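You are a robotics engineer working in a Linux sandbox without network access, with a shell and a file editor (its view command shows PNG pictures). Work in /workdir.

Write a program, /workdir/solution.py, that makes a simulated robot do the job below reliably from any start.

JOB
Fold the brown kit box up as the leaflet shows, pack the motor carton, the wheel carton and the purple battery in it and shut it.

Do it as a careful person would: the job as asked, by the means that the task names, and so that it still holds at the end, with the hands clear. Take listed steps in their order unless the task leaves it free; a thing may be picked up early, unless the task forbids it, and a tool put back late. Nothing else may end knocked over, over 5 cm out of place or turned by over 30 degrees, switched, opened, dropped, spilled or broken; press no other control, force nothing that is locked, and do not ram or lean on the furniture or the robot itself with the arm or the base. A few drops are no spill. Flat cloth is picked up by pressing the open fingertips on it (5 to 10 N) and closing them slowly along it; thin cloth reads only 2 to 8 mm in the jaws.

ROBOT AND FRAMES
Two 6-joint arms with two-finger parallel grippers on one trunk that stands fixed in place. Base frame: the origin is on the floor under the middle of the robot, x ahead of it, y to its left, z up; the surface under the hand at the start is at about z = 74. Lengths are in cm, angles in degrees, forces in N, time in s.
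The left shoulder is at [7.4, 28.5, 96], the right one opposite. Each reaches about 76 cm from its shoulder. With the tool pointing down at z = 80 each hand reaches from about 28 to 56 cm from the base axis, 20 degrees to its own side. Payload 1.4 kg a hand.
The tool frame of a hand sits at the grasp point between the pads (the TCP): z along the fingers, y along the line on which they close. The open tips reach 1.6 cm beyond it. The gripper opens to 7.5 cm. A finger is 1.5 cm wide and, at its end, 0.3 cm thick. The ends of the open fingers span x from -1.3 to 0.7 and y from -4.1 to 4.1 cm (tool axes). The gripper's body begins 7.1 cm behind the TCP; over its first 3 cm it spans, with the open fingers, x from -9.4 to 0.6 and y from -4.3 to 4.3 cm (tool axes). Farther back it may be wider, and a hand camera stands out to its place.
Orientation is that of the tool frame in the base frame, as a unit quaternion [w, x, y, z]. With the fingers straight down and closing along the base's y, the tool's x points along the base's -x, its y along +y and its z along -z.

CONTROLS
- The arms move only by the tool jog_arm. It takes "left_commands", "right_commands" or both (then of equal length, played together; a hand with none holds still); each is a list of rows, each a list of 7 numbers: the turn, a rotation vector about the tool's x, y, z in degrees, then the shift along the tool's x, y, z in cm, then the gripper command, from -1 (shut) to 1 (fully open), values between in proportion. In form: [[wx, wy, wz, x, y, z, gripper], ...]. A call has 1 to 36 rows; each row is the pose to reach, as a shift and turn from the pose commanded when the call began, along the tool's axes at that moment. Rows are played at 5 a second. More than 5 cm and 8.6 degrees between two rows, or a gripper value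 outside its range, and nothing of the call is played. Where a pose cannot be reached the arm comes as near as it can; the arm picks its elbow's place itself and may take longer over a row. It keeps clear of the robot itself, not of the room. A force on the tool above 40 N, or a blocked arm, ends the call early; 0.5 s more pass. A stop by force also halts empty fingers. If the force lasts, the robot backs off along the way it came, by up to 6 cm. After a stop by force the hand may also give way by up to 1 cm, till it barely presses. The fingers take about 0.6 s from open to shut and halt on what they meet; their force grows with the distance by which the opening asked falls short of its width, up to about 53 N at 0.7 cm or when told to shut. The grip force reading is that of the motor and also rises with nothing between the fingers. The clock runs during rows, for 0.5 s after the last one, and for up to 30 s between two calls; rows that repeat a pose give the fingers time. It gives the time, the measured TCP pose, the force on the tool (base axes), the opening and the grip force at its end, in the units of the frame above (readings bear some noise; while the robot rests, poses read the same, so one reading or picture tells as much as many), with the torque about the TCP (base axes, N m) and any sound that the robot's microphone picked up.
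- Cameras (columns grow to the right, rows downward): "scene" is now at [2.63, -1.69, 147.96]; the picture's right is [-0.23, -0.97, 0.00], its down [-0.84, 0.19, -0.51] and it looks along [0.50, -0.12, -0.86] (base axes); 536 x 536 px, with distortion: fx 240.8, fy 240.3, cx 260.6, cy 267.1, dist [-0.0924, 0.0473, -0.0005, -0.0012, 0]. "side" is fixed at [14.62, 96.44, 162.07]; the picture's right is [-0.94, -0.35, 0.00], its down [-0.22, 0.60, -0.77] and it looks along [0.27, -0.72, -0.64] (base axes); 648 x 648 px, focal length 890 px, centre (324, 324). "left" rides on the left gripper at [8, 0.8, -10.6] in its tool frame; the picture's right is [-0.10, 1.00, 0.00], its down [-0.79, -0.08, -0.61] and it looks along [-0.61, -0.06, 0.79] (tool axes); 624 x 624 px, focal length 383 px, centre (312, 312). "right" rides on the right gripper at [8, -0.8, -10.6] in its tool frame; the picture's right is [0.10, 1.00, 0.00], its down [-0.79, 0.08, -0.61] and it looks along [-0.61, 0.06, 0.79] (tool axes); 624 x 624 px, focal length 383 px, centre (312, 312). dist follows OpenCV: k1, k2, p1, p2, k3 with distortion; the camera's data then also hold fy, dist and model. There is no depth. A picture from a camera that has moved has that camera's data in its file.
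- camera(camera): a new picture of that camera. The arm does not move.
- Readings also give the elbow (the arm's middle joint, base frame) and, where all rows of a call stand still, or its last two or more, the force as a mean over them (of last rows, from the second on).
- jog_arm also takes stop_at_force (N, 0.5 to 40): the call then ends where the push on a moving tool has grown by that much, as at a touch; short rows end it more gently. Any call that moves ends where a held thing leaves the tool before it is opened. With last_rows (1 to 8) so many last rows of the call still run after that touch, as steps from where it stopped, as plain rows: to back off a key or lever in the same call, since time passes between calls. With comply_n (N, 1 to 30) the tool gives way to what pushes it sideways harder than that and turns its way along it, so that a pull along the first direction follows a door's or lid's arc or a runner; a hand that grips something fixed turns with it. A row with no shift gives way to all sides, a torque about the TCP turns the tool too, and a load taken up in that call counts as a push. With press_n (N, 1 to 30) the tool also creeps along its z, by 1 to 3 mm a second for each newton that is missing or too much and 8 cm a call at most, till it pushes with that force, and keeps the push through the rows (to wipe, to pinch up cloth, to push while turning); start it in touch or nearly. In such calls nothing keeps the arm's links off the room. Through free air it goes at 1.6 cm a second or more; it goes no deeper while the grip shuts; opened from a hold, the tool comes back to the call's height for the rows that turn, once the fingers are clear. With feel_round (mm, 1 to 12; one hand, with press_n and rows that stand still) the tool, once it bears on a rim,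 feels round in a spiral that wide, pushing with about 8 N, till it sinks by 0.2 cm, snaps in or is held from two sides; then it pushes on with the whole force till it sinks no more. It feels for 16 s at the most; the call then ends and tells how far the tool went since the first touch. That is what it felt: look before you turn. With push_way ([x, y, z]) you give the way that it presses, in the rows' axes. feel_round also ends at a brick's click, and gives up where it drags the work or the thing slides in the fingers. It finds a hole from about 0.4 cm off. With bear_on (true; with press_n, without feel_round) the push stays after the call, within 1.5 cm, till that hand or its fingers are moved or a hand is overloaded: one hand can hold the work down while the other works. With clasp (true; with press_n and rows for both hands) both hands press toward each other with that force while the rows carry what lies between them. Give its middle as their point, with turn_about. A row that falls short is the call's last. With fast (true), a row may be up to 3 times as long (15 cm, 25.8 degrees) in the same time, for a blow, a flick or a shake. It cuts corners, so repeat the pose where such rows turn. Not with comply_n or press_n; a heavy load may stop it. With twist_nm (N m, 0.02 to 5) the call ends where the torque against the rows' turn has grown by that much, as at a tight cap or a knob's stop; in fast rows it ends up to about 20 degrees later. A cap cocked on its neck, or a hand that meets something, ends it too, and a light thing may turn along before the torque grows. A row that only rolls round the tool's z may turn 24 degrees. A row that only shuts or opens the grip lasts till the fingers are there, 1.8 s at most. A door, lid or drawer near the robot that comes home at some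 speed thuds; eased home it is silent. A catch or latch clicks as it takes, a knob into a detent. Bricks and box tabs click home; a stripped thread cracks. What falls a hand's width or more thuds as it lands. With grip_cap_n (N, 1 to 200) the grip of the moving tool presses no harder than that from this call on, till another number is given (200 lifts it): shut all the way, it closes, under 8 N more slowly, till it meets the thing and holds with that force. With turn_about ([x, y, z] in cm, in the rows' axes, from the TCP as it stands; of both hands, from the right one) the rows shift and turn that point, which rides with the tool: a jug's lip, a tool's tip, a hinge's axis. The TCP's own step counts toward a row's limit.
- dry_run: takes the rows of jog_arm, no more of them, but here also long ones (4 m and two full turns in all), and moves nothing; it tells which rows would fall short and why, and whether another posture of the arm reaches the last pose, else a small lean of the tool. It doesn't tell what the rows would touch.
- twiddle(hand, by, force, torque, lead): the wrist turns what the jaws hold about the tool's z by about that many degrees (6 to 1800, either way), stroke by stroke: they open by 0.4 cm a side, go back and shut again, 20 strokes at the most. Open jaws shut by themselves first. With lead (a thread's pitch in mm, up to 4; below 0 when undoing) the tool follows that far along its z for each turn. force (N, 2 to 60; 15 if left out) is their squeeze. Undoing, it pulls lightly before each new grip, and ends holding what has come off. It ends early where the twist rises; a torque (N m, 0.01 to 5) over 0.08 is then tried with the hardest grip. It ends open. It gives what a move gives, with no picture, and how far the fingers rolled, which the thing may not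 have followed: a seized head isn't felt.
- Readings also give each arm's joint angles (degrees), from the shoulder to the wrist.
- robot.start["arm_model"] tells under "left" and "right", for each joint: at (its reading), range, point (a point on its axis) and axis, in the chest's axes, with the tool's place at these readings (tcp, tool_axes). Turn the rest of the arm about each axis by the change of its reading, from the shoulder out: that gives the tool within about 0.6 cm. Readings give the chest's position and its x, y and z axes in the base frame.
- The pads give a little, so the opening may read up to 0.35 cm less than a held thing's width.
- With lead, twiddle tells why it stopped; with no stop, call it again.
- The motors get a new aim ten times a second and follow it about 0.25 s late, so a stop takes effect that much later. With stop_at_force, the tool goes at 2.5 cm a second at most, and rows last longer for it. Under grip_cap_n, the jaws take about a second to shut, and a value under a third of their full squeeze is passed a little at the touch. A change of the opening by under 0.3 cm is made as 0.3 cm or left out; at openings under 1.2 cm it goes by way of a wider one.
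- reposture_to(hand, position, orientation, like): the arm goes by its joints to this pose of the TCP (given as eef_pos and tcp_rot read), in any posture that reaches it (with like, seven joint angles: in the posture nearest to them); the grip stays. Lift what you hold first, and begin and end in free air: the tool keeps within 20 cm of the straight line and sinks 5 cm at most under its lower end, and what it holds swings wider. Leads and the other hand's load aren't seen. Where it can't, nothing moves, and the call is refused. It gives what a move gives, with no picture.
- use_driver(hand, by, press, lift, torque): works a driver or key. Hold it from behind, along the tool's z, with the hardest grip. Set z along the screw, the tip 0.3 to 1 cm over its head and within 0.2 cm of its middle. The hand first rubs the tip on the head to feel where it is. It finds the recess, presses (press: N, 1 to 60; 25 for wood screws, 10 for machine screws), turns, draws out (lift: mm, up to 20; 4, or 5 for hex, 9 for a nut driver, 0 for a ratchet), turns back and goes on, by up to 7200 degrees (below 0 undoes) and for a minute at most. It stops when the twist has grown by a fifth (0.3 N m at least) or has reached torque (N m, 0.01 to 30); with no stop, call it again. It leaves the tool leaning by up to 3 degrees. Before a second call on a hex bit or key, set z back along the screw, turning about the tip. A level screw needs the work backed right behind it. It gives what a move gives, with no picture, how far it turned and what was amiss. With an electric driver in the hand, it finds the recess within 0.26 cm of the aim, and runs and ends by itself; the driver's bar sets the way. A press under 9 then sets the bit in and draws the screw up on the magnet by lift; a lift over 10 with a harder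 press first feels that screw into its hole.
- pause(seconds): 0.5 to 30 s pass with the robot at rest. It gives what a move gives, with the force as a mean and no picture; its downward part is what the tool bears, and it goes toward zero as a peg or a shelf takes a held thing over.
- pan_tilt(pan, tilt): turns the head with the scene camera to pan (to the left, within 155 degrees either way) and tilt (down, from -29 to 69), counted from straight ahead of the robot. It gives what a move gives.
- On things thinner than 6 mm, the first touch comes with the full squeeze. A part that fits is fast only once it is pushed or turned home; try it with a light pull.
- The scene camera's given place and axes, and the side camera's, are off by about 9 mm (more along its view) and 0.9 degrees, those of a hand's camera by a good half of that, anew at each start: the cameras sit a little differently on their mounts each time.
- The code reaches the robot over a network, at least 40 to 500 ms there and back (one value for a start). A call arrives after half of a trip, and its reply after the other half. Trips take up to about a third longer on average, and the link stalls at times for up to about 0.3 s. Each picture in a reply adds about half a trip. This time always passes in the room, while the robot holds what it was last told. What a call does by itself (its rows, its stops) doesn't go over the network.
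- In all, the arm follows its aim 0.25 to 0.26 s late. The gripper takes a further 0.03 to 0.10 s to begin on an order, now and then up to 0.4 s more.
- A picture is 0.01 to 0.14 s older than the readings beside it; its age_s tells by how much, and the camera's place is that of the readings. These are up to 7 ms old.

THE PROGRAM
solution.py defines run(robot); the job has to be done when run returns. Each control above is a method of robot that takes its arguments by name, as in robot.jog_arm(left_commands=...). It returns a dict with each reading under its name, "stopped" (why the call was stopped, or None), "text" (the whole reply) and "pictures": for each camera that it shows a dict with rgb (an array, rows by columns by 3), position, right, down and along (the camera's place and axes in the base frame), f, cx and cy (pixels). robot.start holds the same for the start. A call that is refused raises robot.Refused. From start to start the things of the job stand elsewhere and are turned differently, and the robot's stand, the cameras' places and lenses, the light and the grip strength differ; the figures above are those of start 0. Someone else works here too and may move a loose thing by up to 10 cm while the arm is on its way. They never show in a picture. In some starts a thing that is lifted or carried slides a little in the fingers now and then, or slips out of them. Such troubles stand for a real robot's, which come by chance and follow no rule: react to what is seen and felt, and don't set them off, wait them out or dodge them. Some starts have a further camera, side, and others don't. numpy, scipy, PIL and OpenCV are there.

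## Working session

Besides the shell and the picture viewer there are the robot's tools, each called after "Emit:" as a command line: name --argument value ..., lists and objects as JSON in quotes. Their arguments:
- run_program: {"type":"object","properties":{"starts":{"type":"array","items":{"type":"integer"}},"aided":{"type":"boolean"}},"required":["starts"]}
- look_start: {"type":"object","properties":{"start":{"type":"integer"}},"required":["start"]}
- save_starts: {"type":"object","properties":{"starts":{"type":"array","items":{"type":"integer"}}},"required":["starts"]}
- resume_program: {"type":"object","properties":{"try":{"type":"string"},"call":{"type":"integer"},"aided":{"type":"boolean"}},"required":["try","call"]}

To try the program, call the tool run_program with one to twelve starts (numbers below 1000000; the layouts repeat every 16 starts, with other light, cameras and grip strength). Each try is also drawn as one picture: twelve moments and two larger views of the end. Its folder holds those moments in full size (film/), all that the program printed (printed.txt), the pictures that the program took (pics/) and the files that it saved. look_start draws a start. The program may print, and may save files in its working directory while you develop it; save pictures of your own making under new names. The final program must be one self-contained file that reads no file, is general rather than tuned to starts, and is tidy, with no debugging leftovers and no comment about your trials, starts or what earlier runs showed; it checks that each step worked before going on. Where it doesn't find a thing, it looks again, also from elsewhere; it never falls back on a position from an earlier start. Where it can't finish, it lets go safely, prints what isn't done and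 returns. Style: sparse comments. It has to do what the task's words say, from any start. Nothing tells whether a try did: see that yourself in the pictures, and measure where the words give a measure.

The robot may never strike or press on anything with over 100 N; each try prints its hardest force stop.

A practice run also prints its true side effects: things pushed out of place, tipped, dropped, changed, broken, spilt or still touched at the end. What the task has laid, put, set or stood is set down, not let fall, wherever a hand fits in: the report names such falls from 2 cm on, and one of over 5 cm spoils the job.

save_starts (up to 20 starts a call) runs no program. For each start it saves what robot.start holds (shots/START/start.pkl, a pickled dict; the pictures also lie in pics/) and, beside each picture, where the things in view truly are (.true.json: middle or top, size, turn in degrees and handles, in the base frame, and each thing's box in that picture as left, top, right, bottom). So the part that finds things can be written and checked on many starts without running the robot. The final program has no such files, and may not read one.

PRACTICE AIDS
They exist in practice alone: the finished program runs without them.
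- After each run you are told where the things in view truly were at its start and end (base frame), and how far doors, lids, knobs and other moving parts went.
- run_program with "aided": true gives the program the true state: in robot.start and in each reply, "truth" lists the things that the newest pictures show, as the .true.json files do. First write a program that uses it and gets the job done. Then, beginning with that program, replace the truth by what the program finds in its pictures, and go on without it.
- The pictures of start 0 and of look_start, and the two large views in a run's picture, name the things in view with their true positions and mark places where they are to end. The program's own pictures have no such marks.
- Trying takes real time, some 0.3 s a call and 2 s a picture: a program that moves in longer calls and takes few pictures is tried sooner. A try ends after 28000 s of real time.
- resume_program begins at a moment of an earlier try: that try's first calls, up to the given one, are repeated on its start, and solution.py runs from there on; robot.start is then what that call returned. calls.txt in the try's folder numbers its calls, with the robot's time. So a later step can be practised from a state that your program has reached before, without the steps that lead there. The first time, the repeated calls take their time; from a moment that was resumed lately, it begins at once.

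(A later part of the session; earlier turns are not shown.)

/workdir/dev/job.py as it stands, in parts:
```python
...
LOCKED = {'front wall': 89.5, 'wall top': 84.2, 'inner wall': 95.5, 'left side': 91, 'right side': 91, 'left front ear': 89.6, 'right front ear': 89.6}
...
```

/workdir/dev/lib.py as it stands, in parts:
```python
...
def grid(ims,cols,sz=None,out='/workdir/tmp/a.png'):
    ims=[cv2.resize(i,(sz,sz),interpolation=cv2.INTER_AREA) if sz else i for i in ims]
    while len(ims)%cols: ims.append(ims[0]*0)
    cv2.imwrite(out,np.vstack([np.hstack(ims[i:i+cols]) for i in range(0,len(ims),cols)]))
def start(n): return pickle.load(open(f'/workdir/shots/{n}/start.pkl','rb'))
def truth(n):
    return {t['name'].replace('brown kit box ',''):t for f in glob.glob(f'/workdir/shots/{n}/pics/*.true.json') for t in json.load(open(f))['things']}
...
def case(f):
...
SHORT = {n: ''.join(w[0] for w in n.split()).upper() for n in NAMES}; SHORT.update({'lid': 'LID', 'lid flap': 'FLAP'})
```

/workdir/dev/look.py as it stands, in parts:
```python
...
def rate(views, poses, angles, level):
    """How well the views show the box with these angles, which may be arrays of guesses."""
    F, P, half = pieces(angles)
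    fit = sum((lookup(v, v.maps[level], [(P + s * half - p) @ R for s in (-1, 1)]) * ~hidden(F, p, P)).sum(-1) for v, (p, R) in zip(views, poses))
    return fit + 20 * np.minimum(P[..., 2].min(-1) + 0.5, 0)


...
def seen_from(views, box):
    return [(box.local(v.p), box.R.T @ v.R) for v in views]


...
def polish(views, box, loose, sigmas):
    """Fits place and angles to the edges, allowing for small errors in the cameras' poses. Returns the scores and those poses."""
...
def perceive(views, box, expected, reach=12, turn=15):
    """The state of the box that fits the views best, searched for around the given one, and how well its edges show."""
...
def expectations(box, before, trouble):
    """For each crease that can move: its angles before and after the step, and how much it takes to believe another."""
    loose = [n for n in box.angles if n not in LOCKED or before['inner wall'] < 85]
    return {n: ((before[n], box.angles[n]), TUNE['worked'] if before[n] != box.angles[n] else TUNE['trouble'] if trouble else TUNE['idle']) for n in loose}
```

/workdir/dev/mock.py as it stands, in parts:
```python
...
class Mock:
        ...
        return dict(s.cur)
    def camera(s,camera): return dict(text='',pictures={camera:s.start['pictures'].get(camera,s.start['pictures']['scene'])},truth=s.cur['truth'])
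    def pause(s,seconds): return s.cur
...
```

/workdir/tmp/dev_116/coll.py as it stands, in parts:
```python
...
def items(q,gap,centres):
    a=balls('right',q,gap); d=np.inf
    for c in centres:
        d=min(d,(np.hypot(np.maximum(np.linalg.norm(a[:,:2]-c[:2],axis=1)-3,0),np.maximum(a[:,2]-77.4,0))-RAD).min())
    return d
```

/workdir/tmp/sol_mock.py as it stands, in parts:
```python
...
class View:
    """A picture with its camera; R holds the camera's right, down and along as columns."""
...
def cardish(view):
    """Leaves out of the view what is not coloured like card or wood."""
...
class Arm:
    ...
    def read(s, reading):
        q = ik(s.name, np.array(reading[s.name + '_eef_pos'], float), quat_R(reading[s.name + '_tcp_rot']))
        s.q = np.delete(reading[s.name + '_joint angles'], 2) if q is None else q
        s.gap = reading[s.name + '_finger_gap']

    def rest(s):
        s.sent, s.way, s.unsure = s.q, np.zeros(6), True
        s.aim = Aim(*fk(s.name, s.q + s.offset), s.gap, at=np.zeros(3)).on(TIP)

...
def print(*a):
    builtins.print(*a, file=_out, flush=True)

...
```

View /workdir/tmp/a.png

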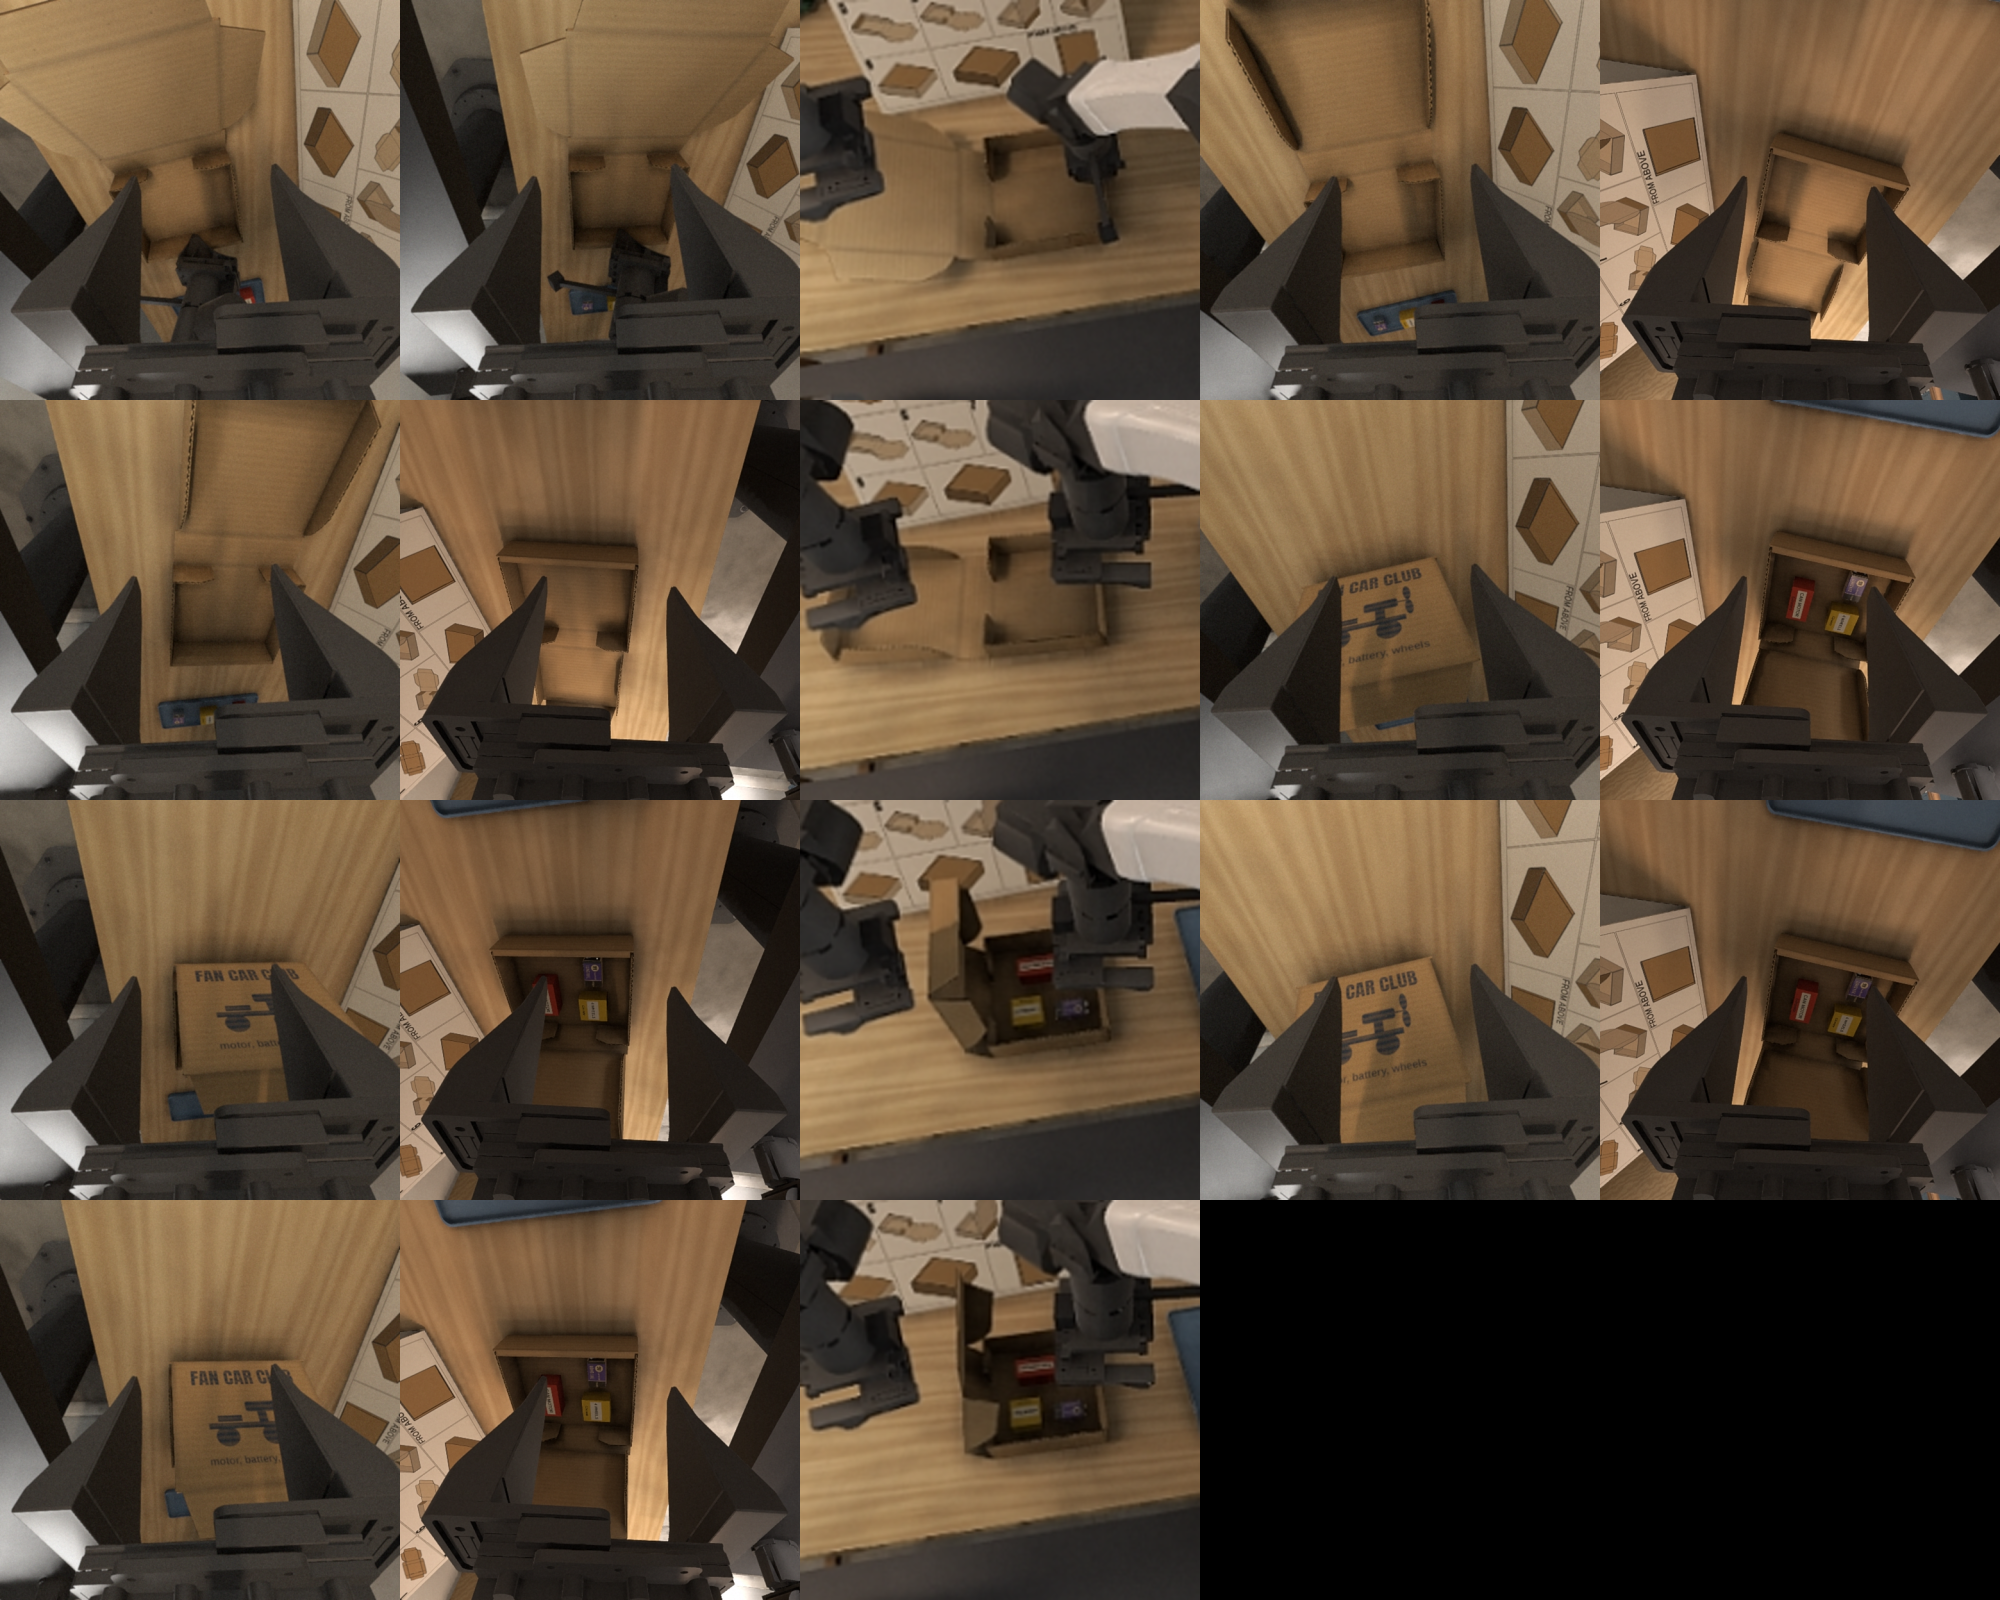

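```bash
cd /workdir && cat > tmp/o1.py <<'E'
exec(open('/workdir/dev/lib.py').read())
for f in sys.argv[1:]:
    k=case(f); t=k['true']; b=k['pred']; before=k['before'].angles; Vs=k['views']
    print(f,'pred',{SHORT[n]:round(a) for n,a in b.angles.items() if n not in LOCKED},'before',{SHORT[n]:round(a) for n,a in before.items() if n not in LOCKED})
    r,q=perceive(Vs,b,expectations(b,before,False))
    sc,poses=polish(Vs,t,[],(6,4,3,2,1.5,1))
    for nm,x in (('true',t),('found',r)):
        print(nm,x.place,{SHORT[n]:round(a) for n,a in x.angles.items() if n not in LOCKED},[[round(float(rate([v],seen_from([v],x),x.angles,l))) for v in Vs] for l in (0,1)])
E
python3 tmp/o1.py 119_s11_525 119_s11_543 119_s11_563
```

```text
119_s11_525 pred {'BW': 88, 'LID': 92, 'FLAP': 87, 'LBE': 90, 'LLW': 96, 'RBE': 90, 'RLW': 94} before {'BW': 32, 'LID': 8, 'FLAP': 82, 'LBE': 90, 'LLW': 96, 'RBE': 90, 'RLW': 94}
true [39.37  6.5   0.68] {'BW': 50, 'LID': 42, 'FLAP': 68, 'LBE': 90, 'LLW': 96, 'RBE': 90, 'RLW': 94} [[17, 77, 39, 74, 39], [17, 91, 46, 90, 41]]
found [39.2  6.   0.6] {'BW': 2, 'LID': 96, 'FLAP': 122, 'LBE': 85, 'LLW': 88, 'RBE': 87, 'RLW': 101} [[38, 75, 61, 66, 27], [48, 85, 71, 75, 25]]
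119_s11_543 pred {'BW': 88, 'LID': 92, 'FLAP': 87, 'LBE': 90, 'LLW': 96, 'RBE': 90, 'RLW': 94} before {'BW': 50, 'LID': 42, 'FLAP': 68, 'LBE': 90, 'LLW': 96, 'RBE': 90, 'RLW': 94}
true [39.31  5.47  0.02] {'BW': 52, 'LID': 53, 'FLAP': -8, 'LBE': 88, 'LLW': 94, 'RBE': 89, 'RLW': 93} [[15, 78, 35, 76, 40], [14, 92, 43, 94, 43]]
found [39.28  5.34  0.19] {'BW': 43, 'LID': 63, 'FLAP': 99, 'LBE': 85, 'LLW': 102, 'RBE': 88, 'RLW': 101} [[23, 78, 41, 76, 31], [31, 92, 53, 92, 32]]
119_s11_563 pred {'BW': 52, 'LID': 53, 'FLAP': -8, 'LBE': 88, 'LLW': 94, 'RBE': 89, 'RLW': 93} before {'BW': 52, 'LID': 53, 'FLAP': -8, 'LBE': 88, 'LLW': 94, 'RBE': 89, 'RLW': 93}
true [39.4   8.63 -0.02] {'BW': 48, 'LID': 49, 'FLAP': 8, 'LBE': 88, 'LLW': 94, 'RBE': 89, 'RLW': 93} [[22, 80, 49, 71, 40], [21, 97, 56, 88, 44]]
found [39.35  8.76 -0.1 ] {'BW': 43, 'LID': 55, 'FLAP': 4, 'LBE': 84, 'LLW': 96, 'RBE': 84, 'RLW': 101} [[24, 81, 46, 75, 41], [29, 96, 59, 94, 45]]
```

```bash
cd /workdir && ls shots | tr '\n' ' '; ls tmp/set | grep ^i_ | tr '\n' ' '; cat tmp/mkset.py; python3 - <<'E'
import json
d=json.load(open('/workdir/shots/3/pics/000_scene.true.json'))
for t in d['things']:
    if 'kit box' not in t['name']: print(t)
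E
```

```text
0 1 10 11 12 13 14 15 2 3 4 5 6 7 8 9 i_119_s11_462.pkl i_119_s11_478.pkl i_119_s11_494.pkl i_121_s11_389.pkl i_121_s11_405.pkl i_121_s11_421.pkl i_123_s15_437.pkl i_123_s15_453.pkl i_123_s15_469.pkl i_125_s9_483.pkl i_125_s9_499.pkl i_125_s9_514.pkl # builds tmp/set/*.pkl : one look each, with the true state
exec(open('/workdir/dev/lib.py').read())
os.makedirs('/workdir/tmp/set',exist_ok=True)
for d in sum([sorted(glob.glob(f'/workdir/runs/{r}*')) for r in sys.argv[1:]],[]):
    L,P,K=pickle.load(open(d+'/log.pkl','rb')); name=os.path.basename(d).replace('start','s'); prev=None; n=0
    cp=pickle.load(open(d+'/cps.pkl','rb'))
    starts=sorted(int(l.split()[1]) for l in open(d+'/out.txt') if l.startswith('##'))
    for k in K:
        T=k['truth']
        if 'brown kit box' not in T: continue
        b,A=fill(T); b.move(*(b.place+k['gauge']),b.tilt)
        S=pickle.loads(cp[max([c for c in starts if c<k['call']] or [min(cp)])])
        out=dict(kind=k['kind'],step=k['step'],call=k['call'],pics=[dict(P[i],blind=np.packbits(P[i]['blind'])) for i in k['pics']],pred=k['box'],before=S['box'],place=V(*b.place,b.tilt),angles=A,
                 items={m:T[m] for m in ITEMS if m in T},known=k['items'],gauge=k['gauge'],run=name,table=S['table'])
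        pickle.dump(out,open(f"/workdir/tmp/set/{'b' if k['kind']=='box' else 'i'}_{name}_{k['call']:03d}.pkl",'wb')); n+=1
    print(name,n)
{'name': 'motor carton', 'centre': [39.7, -20.1, 75.9], 'size': [6.2, 3.2, 3.0], 'yaw': 8.0, 'tilt': 0, 'foot_top_z': [74.4, 77.4], 'box': [299, 230, 317, 256]}
{'name': 'wheel carton', 'centre': [40.4, -27.6, 75.6], 'size': [4.4, 4.4, 2.4], 'yaw': 8.0, 'tilt': 0, 'foot_top_z': [74.4, 76.8], 'box': [322, 229, 343, 248]}
{'name': 'purple battery', 'centre': [41.2, -35.0, 75.2], 'size': [4.8, 2.6, 1.7], 'yaw': 3.0, 'tilt': 0, 'foot_top_z': [74.4, 76.1], 'box': [349, 225, 364, 242]}
{'name': 'blue parts tray', 'centre': [40.4, -27.6, 74.6], 'size': [11.5, 24.0, 1.2], 'yaw': 6.0, 'tilt': 0, 'foot_top_z': [74.0, 75.2], 'box': [287, 215, 376, 266]}
```

```bash
cd /workdir && cat > tmp/i1.py <<'E'
exec(open('/workdir/dev/lib.py').read())
fs=sorted(glob.glob('/workdir/tmp/set/i_*'))
ims=[case(f)['views'][0].rgb[...,::-1] for f in fs][-12:]
grid(ims,4,480)
E
python3 tmp/i1.py
```

```text
(no output)
```

View /workdir/tmp/a.png

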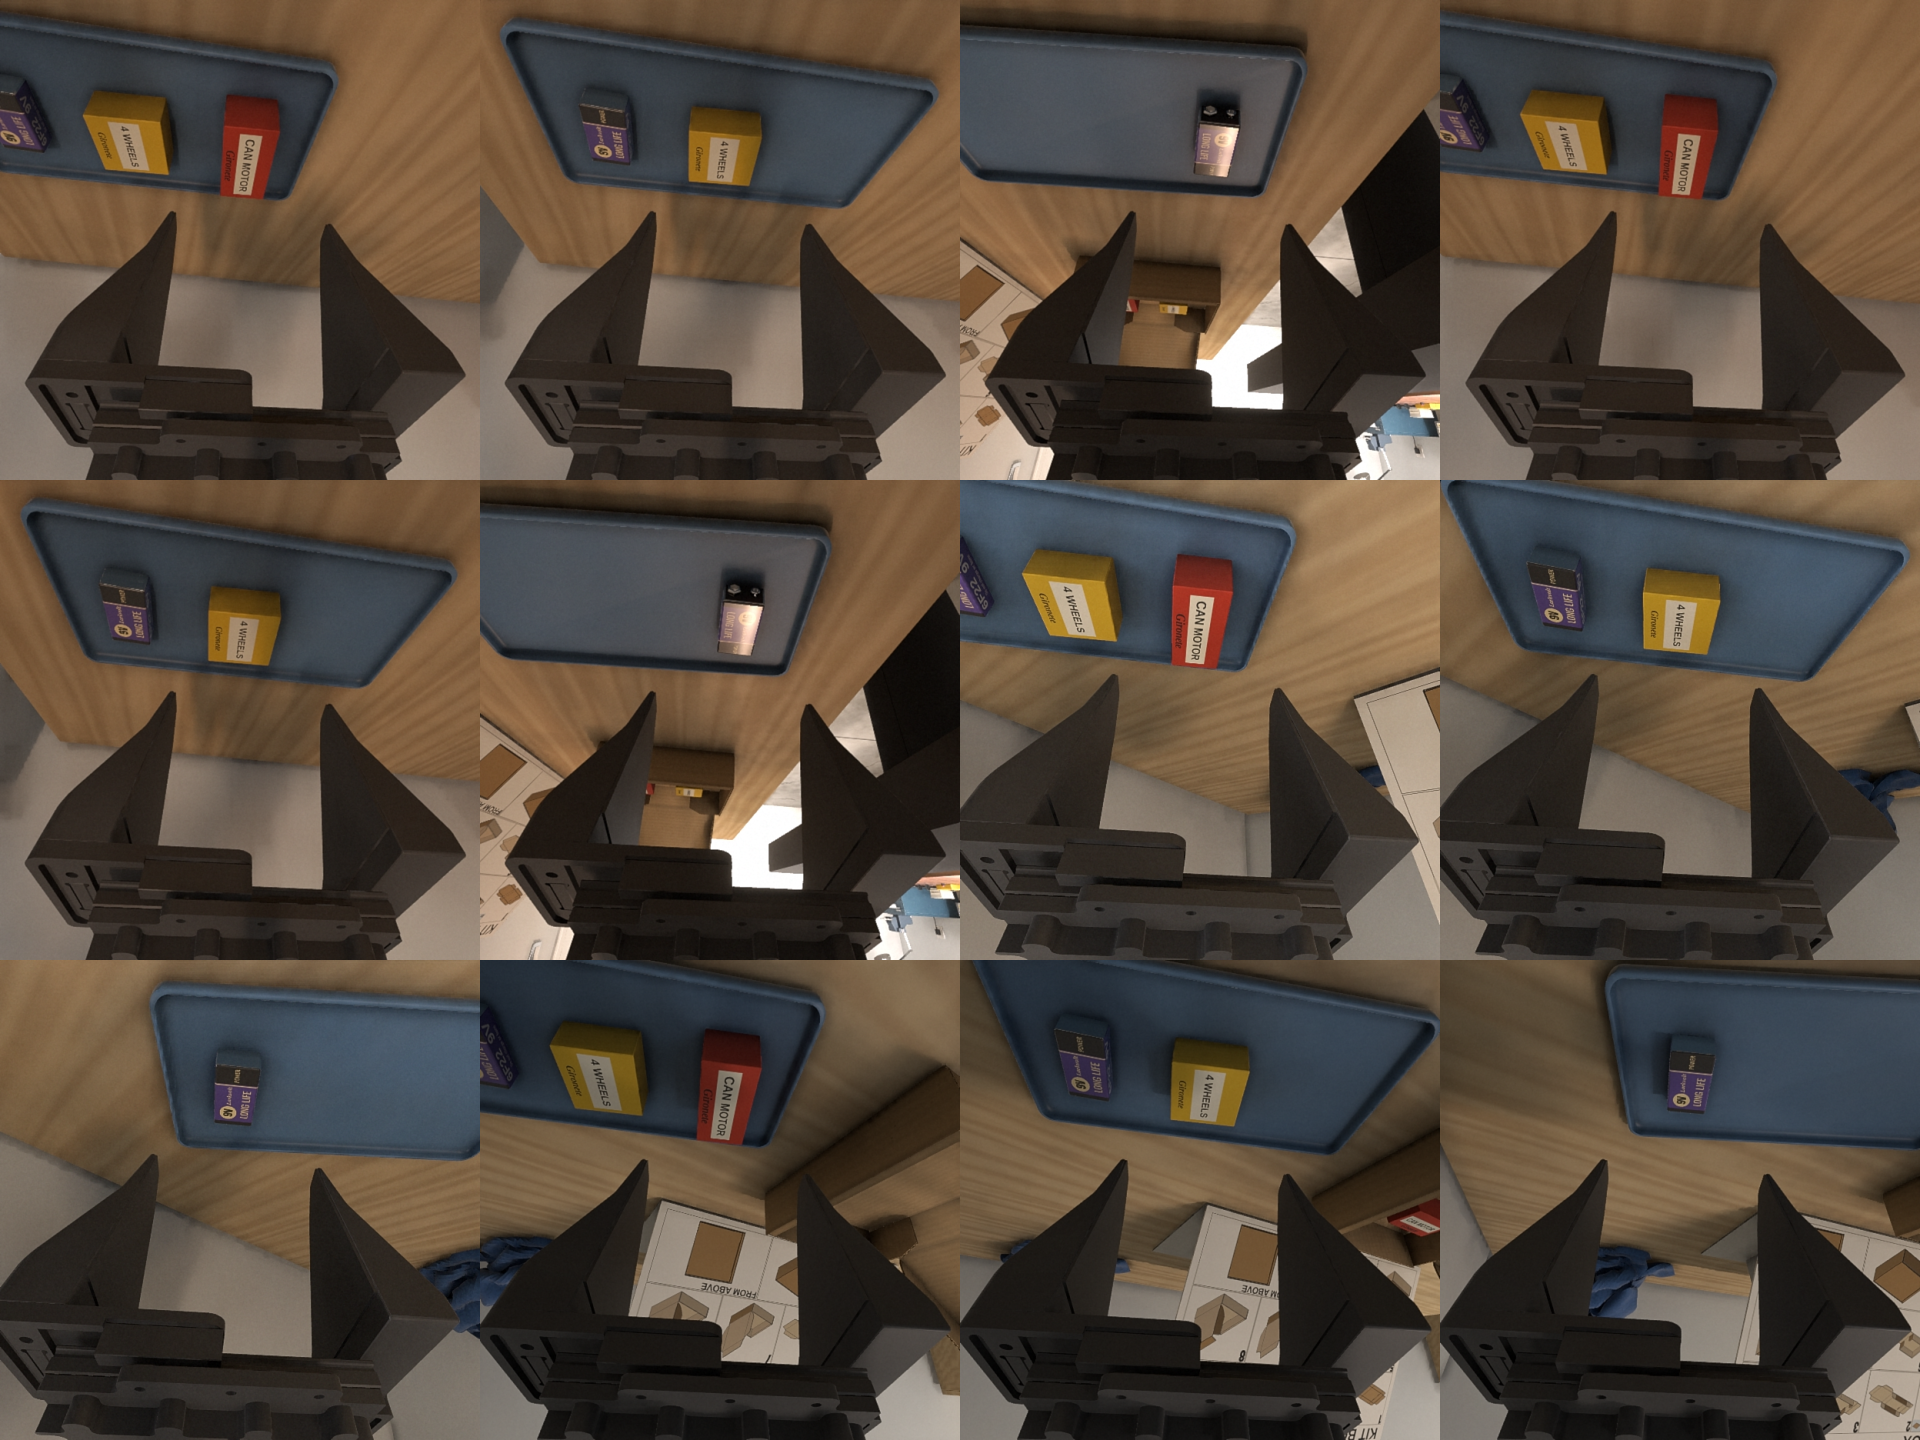

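Emit:
save_starts --starts '[16,17,18,19,20,21,22,23,24,25,26,27,28,29,30,31,32,33,34,35]'

```text
shots/16: start.pkl, pics/000_scene.true.json, pics/000_right.true.json, pics/000_left.true.json, pics/000_side.true.json
shots/17: start.pkl, pics/000_scene.true.json, pics/000_right.true.json, pics/000_left.true.json, pics/000_side.true.json
shots/18: start.pkl, pics/000_scene.true.json, pics/000_right.true.json, pics/000_left.true.json, pics/000_side.true.json
shots/19: start.pkl, pics/000_scene.true.json, pics/000_right.true.json, pics/000_left.true.json, pics/000_side.true.json
shots/20: start.pkl, pics/000_scene.true.json, pics/000_right.true.json, pics/000_left.true.json, pics/000_side.true.json
shots/21: start.pkl, pics/000_scene.true.json, pics/000_right.true.json, pics/000_left.true.json, pics/000_side.true.json
shots/22: start.pkl, pics/000_scene.true.json, pics/000_right.true.json, pics/000_left.true.json, pics/000_side.true.json
shots/23: start.pkl, pics/000_scene.true.json, pics/000_right.true.json, pics/000_left.true.json, pics/000_side.true.json
shots/24: start.pkl, pics/000_scene.true.json, pics/000_right.true.json, pics/000_left.true.json, pics/000_side.true.json
shots/25: start.pkl, pics/000_scene.true.json, pics/000_right.true.json, pics/000_left.true.json, pics/000_side.true.json
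shots/26: start.pkl, pics/000_scene.true.json, pics/000_right.true.json, pics/000_left.true.json, pics/000_side.true.json
shots/27: start.pkl, pics/000_scene.true.json, pics/000_right.true.json, pics/000_left.true.json, pics/000_side.true.json
shots/28: start.pkl, pics/000_scene.true.json, pics/000_right.true.json, pics/000_left.true.json, pics/000_side.true.json
shots/29: start.pkl, pics/000_scene.true.json, pics/000_right.true.json, pics/000_left.true.json, pics/000_side.true.json
shots/30: start.pkl, pics/000_scene.true.json, pics/000_right.true.json, pics/000_left.true.json, pics/000_side.true.json
shots/31: start.pkl, pics/000_scene.true.json, pics/000_right.true.json, pics/000_left.true.json, pics/000_side.true.json
shots/32: start.pkl, pics/000_scene.true.json, pics/000_right.true.json, pics/000_left.true.json, pics/000_side.true.json
shots/33: start.pkl, pics/000_scene.true.json, pics/000_right.true.json, pics/000_left.true.json, pics/000_side.true.json
shots/34: start.pkl, pics/000_scene.true.json, pics/000_right.true.json, pics/000_left.true.json, pics/000_side.true.json
shots/35: start.pkl, pics/000_scene.true.json, pics/000_right.true.json, pics/000_left.true.json, pics/000_side.true.json
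```

Emit:
save_starts --starts '[36,37,38,39,40,41,42,43,44,45,46,47,48,49,50,51,52,53,54,55]'

```text
shots/36: start.pkl, pics/000_scene.true.json, pics/000_right.true.json, pics/000_left.true.json, pics/000_side.true.json
shots/37: start.pkl, pics/000_scene.true.json, pics/000_right.true.json, pics/000_left.true.json, pics/000_side.true.json
shots/38: start.pkl, pics/000_scene.true.json, pics/000_right.true.json, pics/000_left.true.json, pics/000_side.true.json
shots/39: start.pkl, pics/000_scene.true.json, pics/000_right.true.json, pics/000_left.true.json, pics/000_side.true.json
shots/40: start.pkl, pics/000_scene.true.json, pics/000_right.true.json, pics/000_left.true.json, pics/000_side.true.json
shots/41: start.pkl, pics/000_scene.true.json, pics/000_right.true.json, pics/000_left.true.json, pics/000_side.true.json
shots/42: start.pkl, pics/000_scene.true.json, pics/000_right.true.json, pics/000_left.true.json, pics/000_side.true.json
shots/43: start.pkl, pics/000_scene.true.json, pics/000_right.true.json, pics/000_left.true.json, pics/000_side.true.json
shots/44: start.pkl, pics/000_scene.true.json, pics/000_right.true.json, pics/000_left.true.json, pics/000_side.true.json
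shots/45: start.pkl, pics/000_scene.true.json, pics/000_right.true.json, pics/000_left.true.json, pics/000_side.true.json
shots/46: start.pkl, pics/000_scene.true.json, pics/000_right.true.json, pics/000_left.true.json, pics/000_side.true.json
shots/47: start.pkl, pics/000_scene.true.json, pics/000_right.true.json, pics/000_left.true.json, pics/000_side.true.json
shots/48: start.pkl, pics/000_scene.true.json, pics/000_right.true.json, pics/000_left.true.json, pics/000_side.true.json
shots/49: start.pkl, pics/000_scene.true.json, pics/000_right.true.json, pics/000_left.true.json, pics/000_side.true.json
shots/50: start.pkl, pics/000_scene.true.json, pics/000_right.true.json, pics/000_left.true.json, pics/000_side.true.json
shots/51: start.pkl, pics/000_scene.true.json, pics/000_right.true.json, pics/000_left.true.json, pics/000_side.true.json
shots/52: start.pkl, pics/000_scene.true.json, pics/000_right.true.json, pics/000_left.true.json, pics/000_side.true.json
shots/53: start.pkl, pics/000_scene.true.json, pics/000_right.true.json, pics/000_left.true.json, pics/000_side.true.json
shots/54: start.pkl, pics/000_scene.true.json, pics/000_right.true.json, pics/000_left.true.json, pics/000_side.true.json
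shots/55: start.pkl, pics/000_scene.true.json, pics/000_right.true.json, pics/000_left.true.json, pics/000_side.true.json
```

```bash
cd /workdir && cat > tmp/i2.py <<'E'
exec(open('/workdir/dev/lib.py').read())
ims=[]
for n in range(56):
    p=start(n)['pictures']['scene']; T={t['name']:t for t in json.load(open(f'shots/{n}/pics/000_scene.true.json'))['things']}
    t=T.get('blue parts tray') or truth(n)['blue parts tray']
    b=t['box']; c=((b[0]+b[2])//2,(b[1]+b[3])//2)
    im=np.pad(p['rgb'],((60,60),(60,60),(0,0)))[c[1]+10:c[1]+110,c[0]:c[0]+120,::-1]
    im=cv2.resize(im,(240,200),interpolation=cv2.INTER_CUBIC); cv2.putText(im,str(n),(2,14),0,0.5,(255,255,255)); ims.append(im)
grid(ims,8)
E
python3 tmp/i2.py; python3 - <<'E'
exec(open('/workdir/dev/lib.py').read())
for n in range(56):
    T=truth(n); print(n,[(*T[k]['centre'][:2],T[k]['yaw']) if k in T else None for k in ('brown kit box','motor carton','purple battery')]) if n%16 in (0,1,2) else 0
E
```

```text
0 [(47.5, 4.8, 3.0), (43.5, -32.7, 139.0), (53.9, -21.9, 134.0)]
1 [(49.5, 17.7, 6.0), (58.7, -11.8, -66.0), (44.9, -17.4, -71.0)]
2 [(49.2, 17.0, 1.0), (49.7, -8.0, 0.0), (49.3, -23.0, -5.0)]
16 [(47.5, 4.8, 3.0), (43.5, -32.7, 139.0), (53.9, -21.9, 134.0)]
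17 [(49.5, 17.7, 6.0), (58.7, -11.8, -66.0), (44.9, -17.4, -71.0)]
18 [(49.2, 17.0, 1.0), (49.7, -8.0, 0.0), (49.3, -23.0, -5.0)]
32 [(47.5, 4.8, 3.0), (43.5, -32.7, 139.0), (53.9, -21.9, 134.0)]
33 [(49.5, 17.7, 6.0), (58.7, -11.7, -66.0), (44.9, -17.4, -71.0)]
34 [(49.2, 17.0, 1.0), (49.7, -8.0, 0.0), (49.3, -23.0, -5.0)]
48 [(47.5, 4.8, 3.0), (43.5, -32.7, 139.0), (53.9, -21.9, 134.0)]
49 [(49.5, 17.7, 6.0), (58.7, -11.8, -66.0), (44.9, -17.4, -71.0)]
50 [(49.2, 17.0, 1.0), (49.7, -8.0, 0.0), (49.3, -23.0, -5.0)]
```

View /workdir/tmp/a.png

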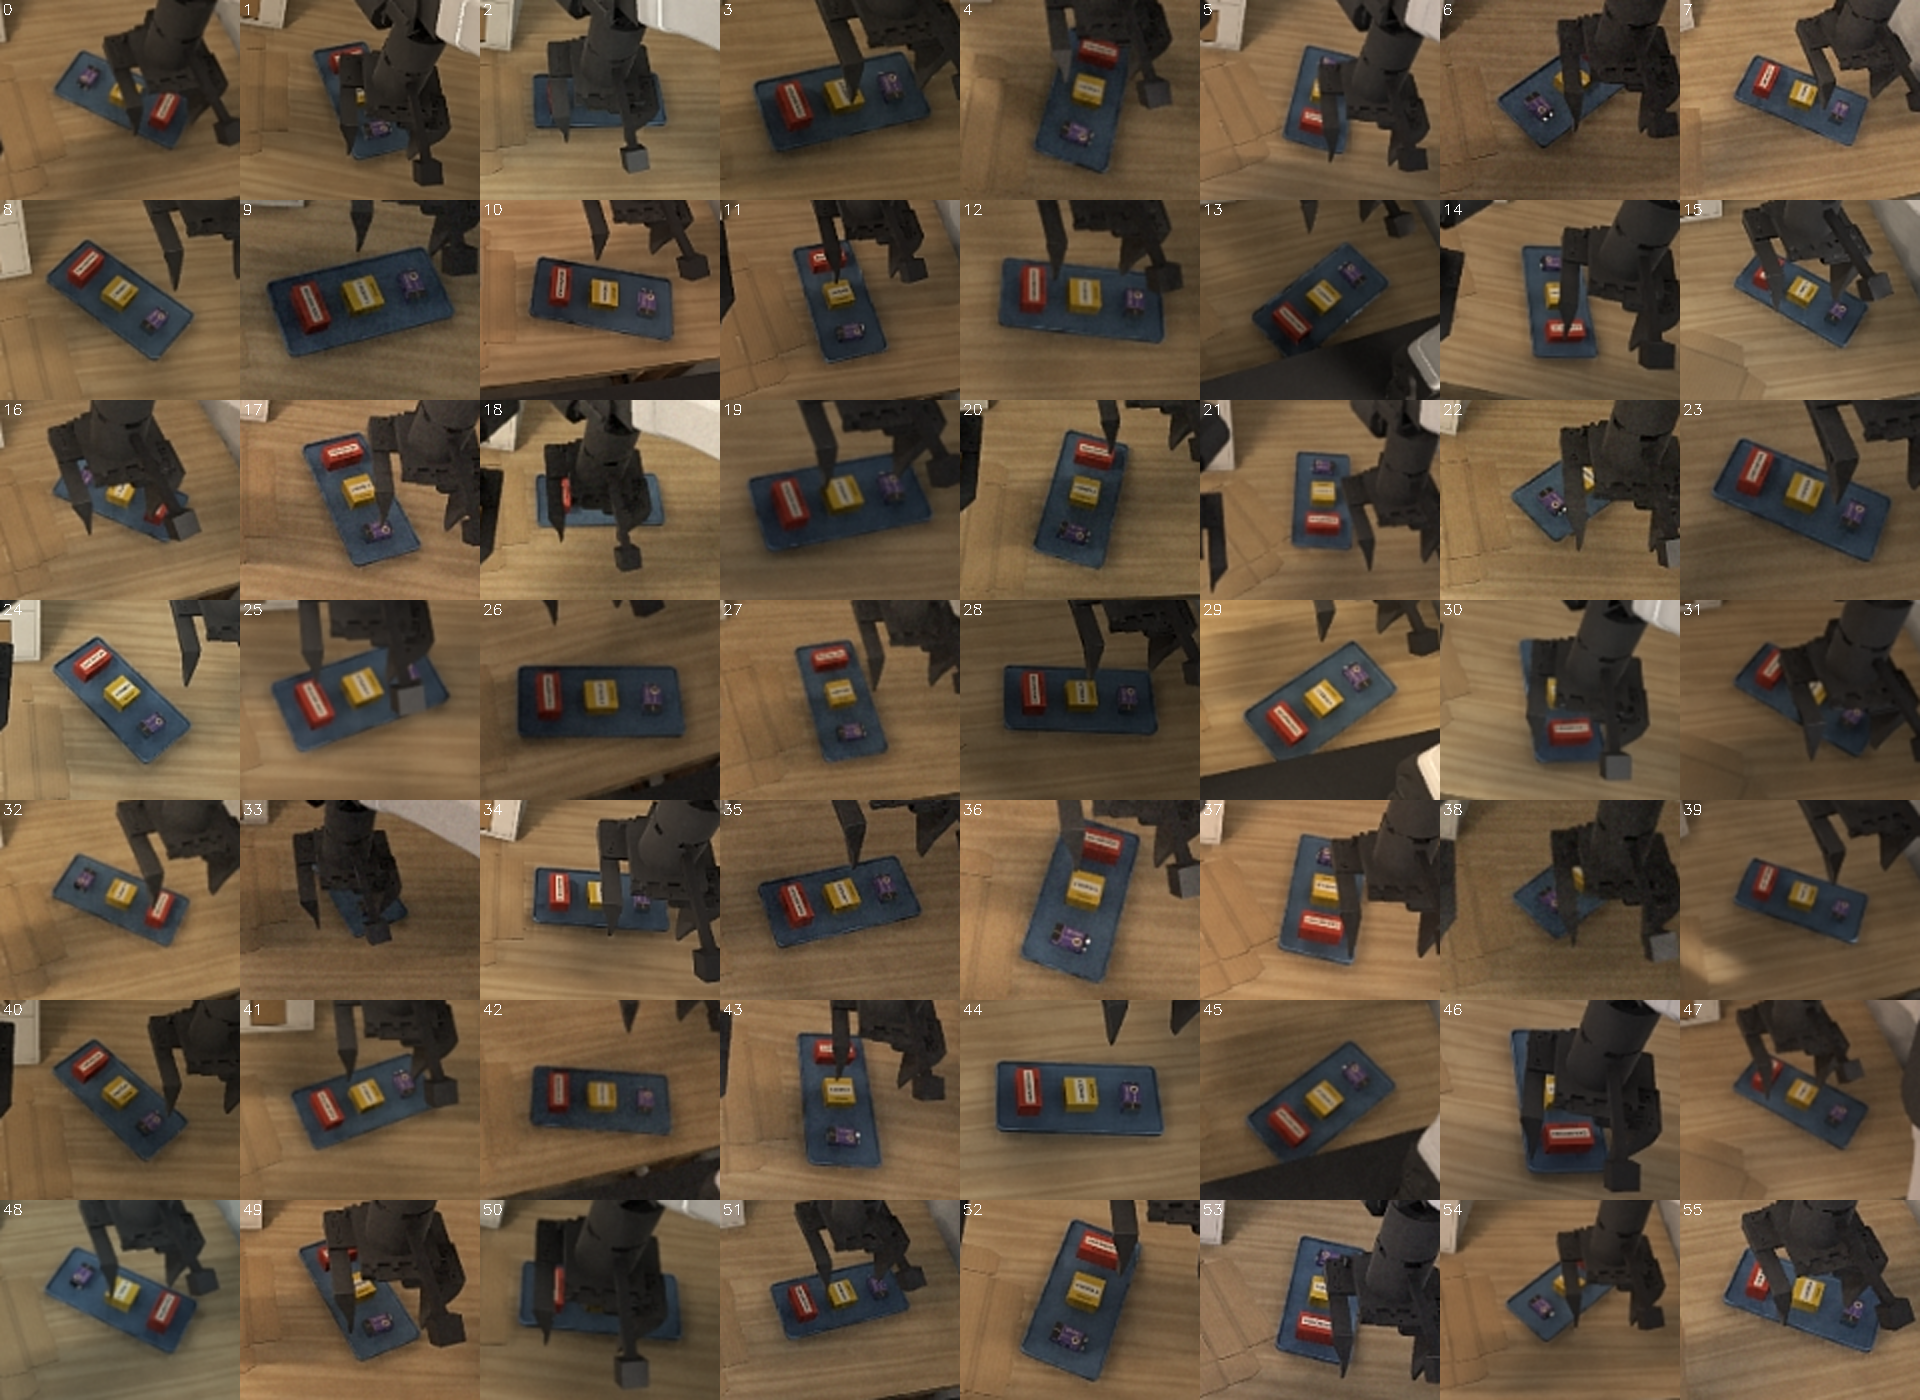

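```bash
cd /workdir && cat > tmp/i3.py <<'E'
exec(open('/workdir/dev/lib.py').read())
def hues(v):
    c=np.log(cv2.GaussianBlur(v.rgb.astype(np.float32),(0,0),0.7+0.5*(len(v.rgb)>600))+8)
    h=c[...,::2]-c[...,1:2]
    return h-np.median(h[v.free>0],0), c[...,1]-np.median(c[...,1][v.free>0])
cols={'motor carton':(0,0,255),'wheel carton':(0,200,200),'purple battery':(255,0,160),'blue parts tray':(255,120,0)}
ims=[]
for cam in ('scene','right'):
  H={k:[] for k in list(cols)+['rest']}
  for n in range(56):
    v=cardish(View(start(n)['pictures'][cam])); raw=View({k:x for k,x in start(n)['pictures'][cam].items() if k!='dist'}); raw=cardish(raw)
    T={t['name']:t for t in json.load(open(f'shots/{n}/pics/000_{cam}.true.json'))['things']}
    h,l=hues(raw); rest=np.ones(l.shape,bool)
    for k in cols:
        if k in T:
            a,b,c,d=T[k]['box']; m=np.zeros(l.shape,bool); m[max(b,0):d,max(a,0):c]=1
            if k=='blue parts tray': m&=rest
            H[k].append(h[m]); rest[max(b-4,0):d+4,max(a-4,0):c+4]=0
    H['rest'].append(h[rest][::5])
  for k,x in H.items():
    x=np.vstack(x); g=np.histogram2d(x[:,1],x[:,0],bins=200,range=[[-1.6,1.6],[-1.6,1.6]])[0]
    im=cv2.resize(cv2.applyColorMap((np.log1p(g)/np.log1p(g.max())*255).astype(np.uint8),cv2.COLORMAP_INFERNO),(400,400),interpolation=0)
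    for t in np.arange(-1.5,1.6,.5):
        p=int((t+1.6)*125); im[p,::4]=im[::4,p]=(255,255,255) if t==0 else (110,110,110)
    cv2.putText(im,cam+' '+k,(4,14),0,0.5,(255,255,255)); ims.append(im)
grid(ims,5)
E
python3 tmp/i3.py
```

```text
Traceback (most recent call last):
  File "/workdir/tmp/i3.py", line 16, in <module>
    a,b,c,d=T[k]['box']; m=np.zeros(l.shape,bool); m[max(b,0):d,max(a,0):c]=1
            ~~~~^^^^^^^
KeyError: 'box'
```

View /workdir/tmp/a.png

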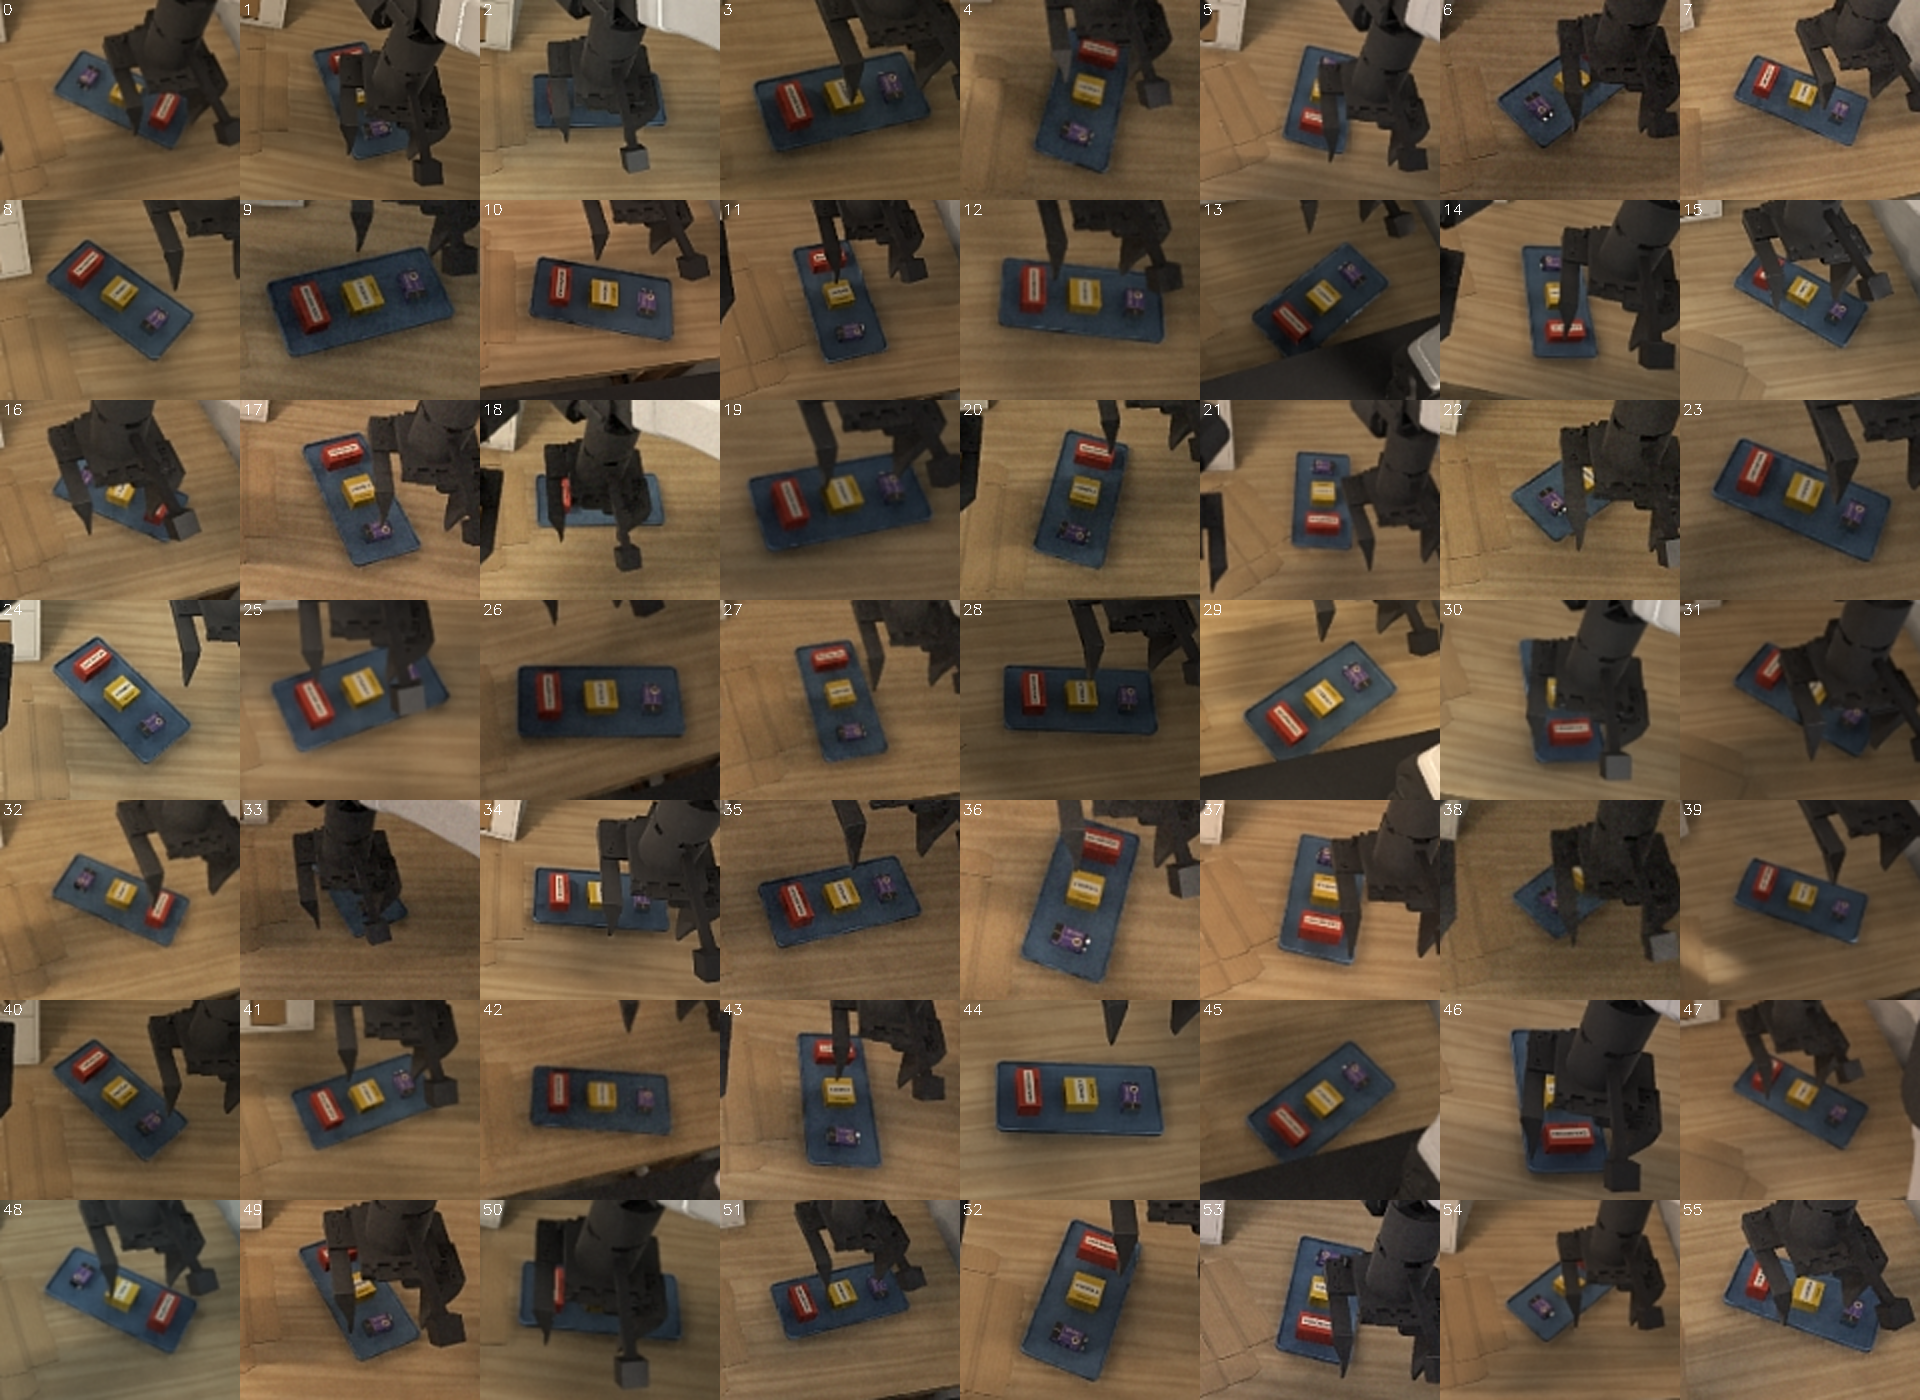

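```bash
cd /workdir && sed -i "s/        if k in T:/        if 'box' in T.get(k,{}):/" tmp/i3.py && python3 tmp/i3.py
```

```text
(no output)
```

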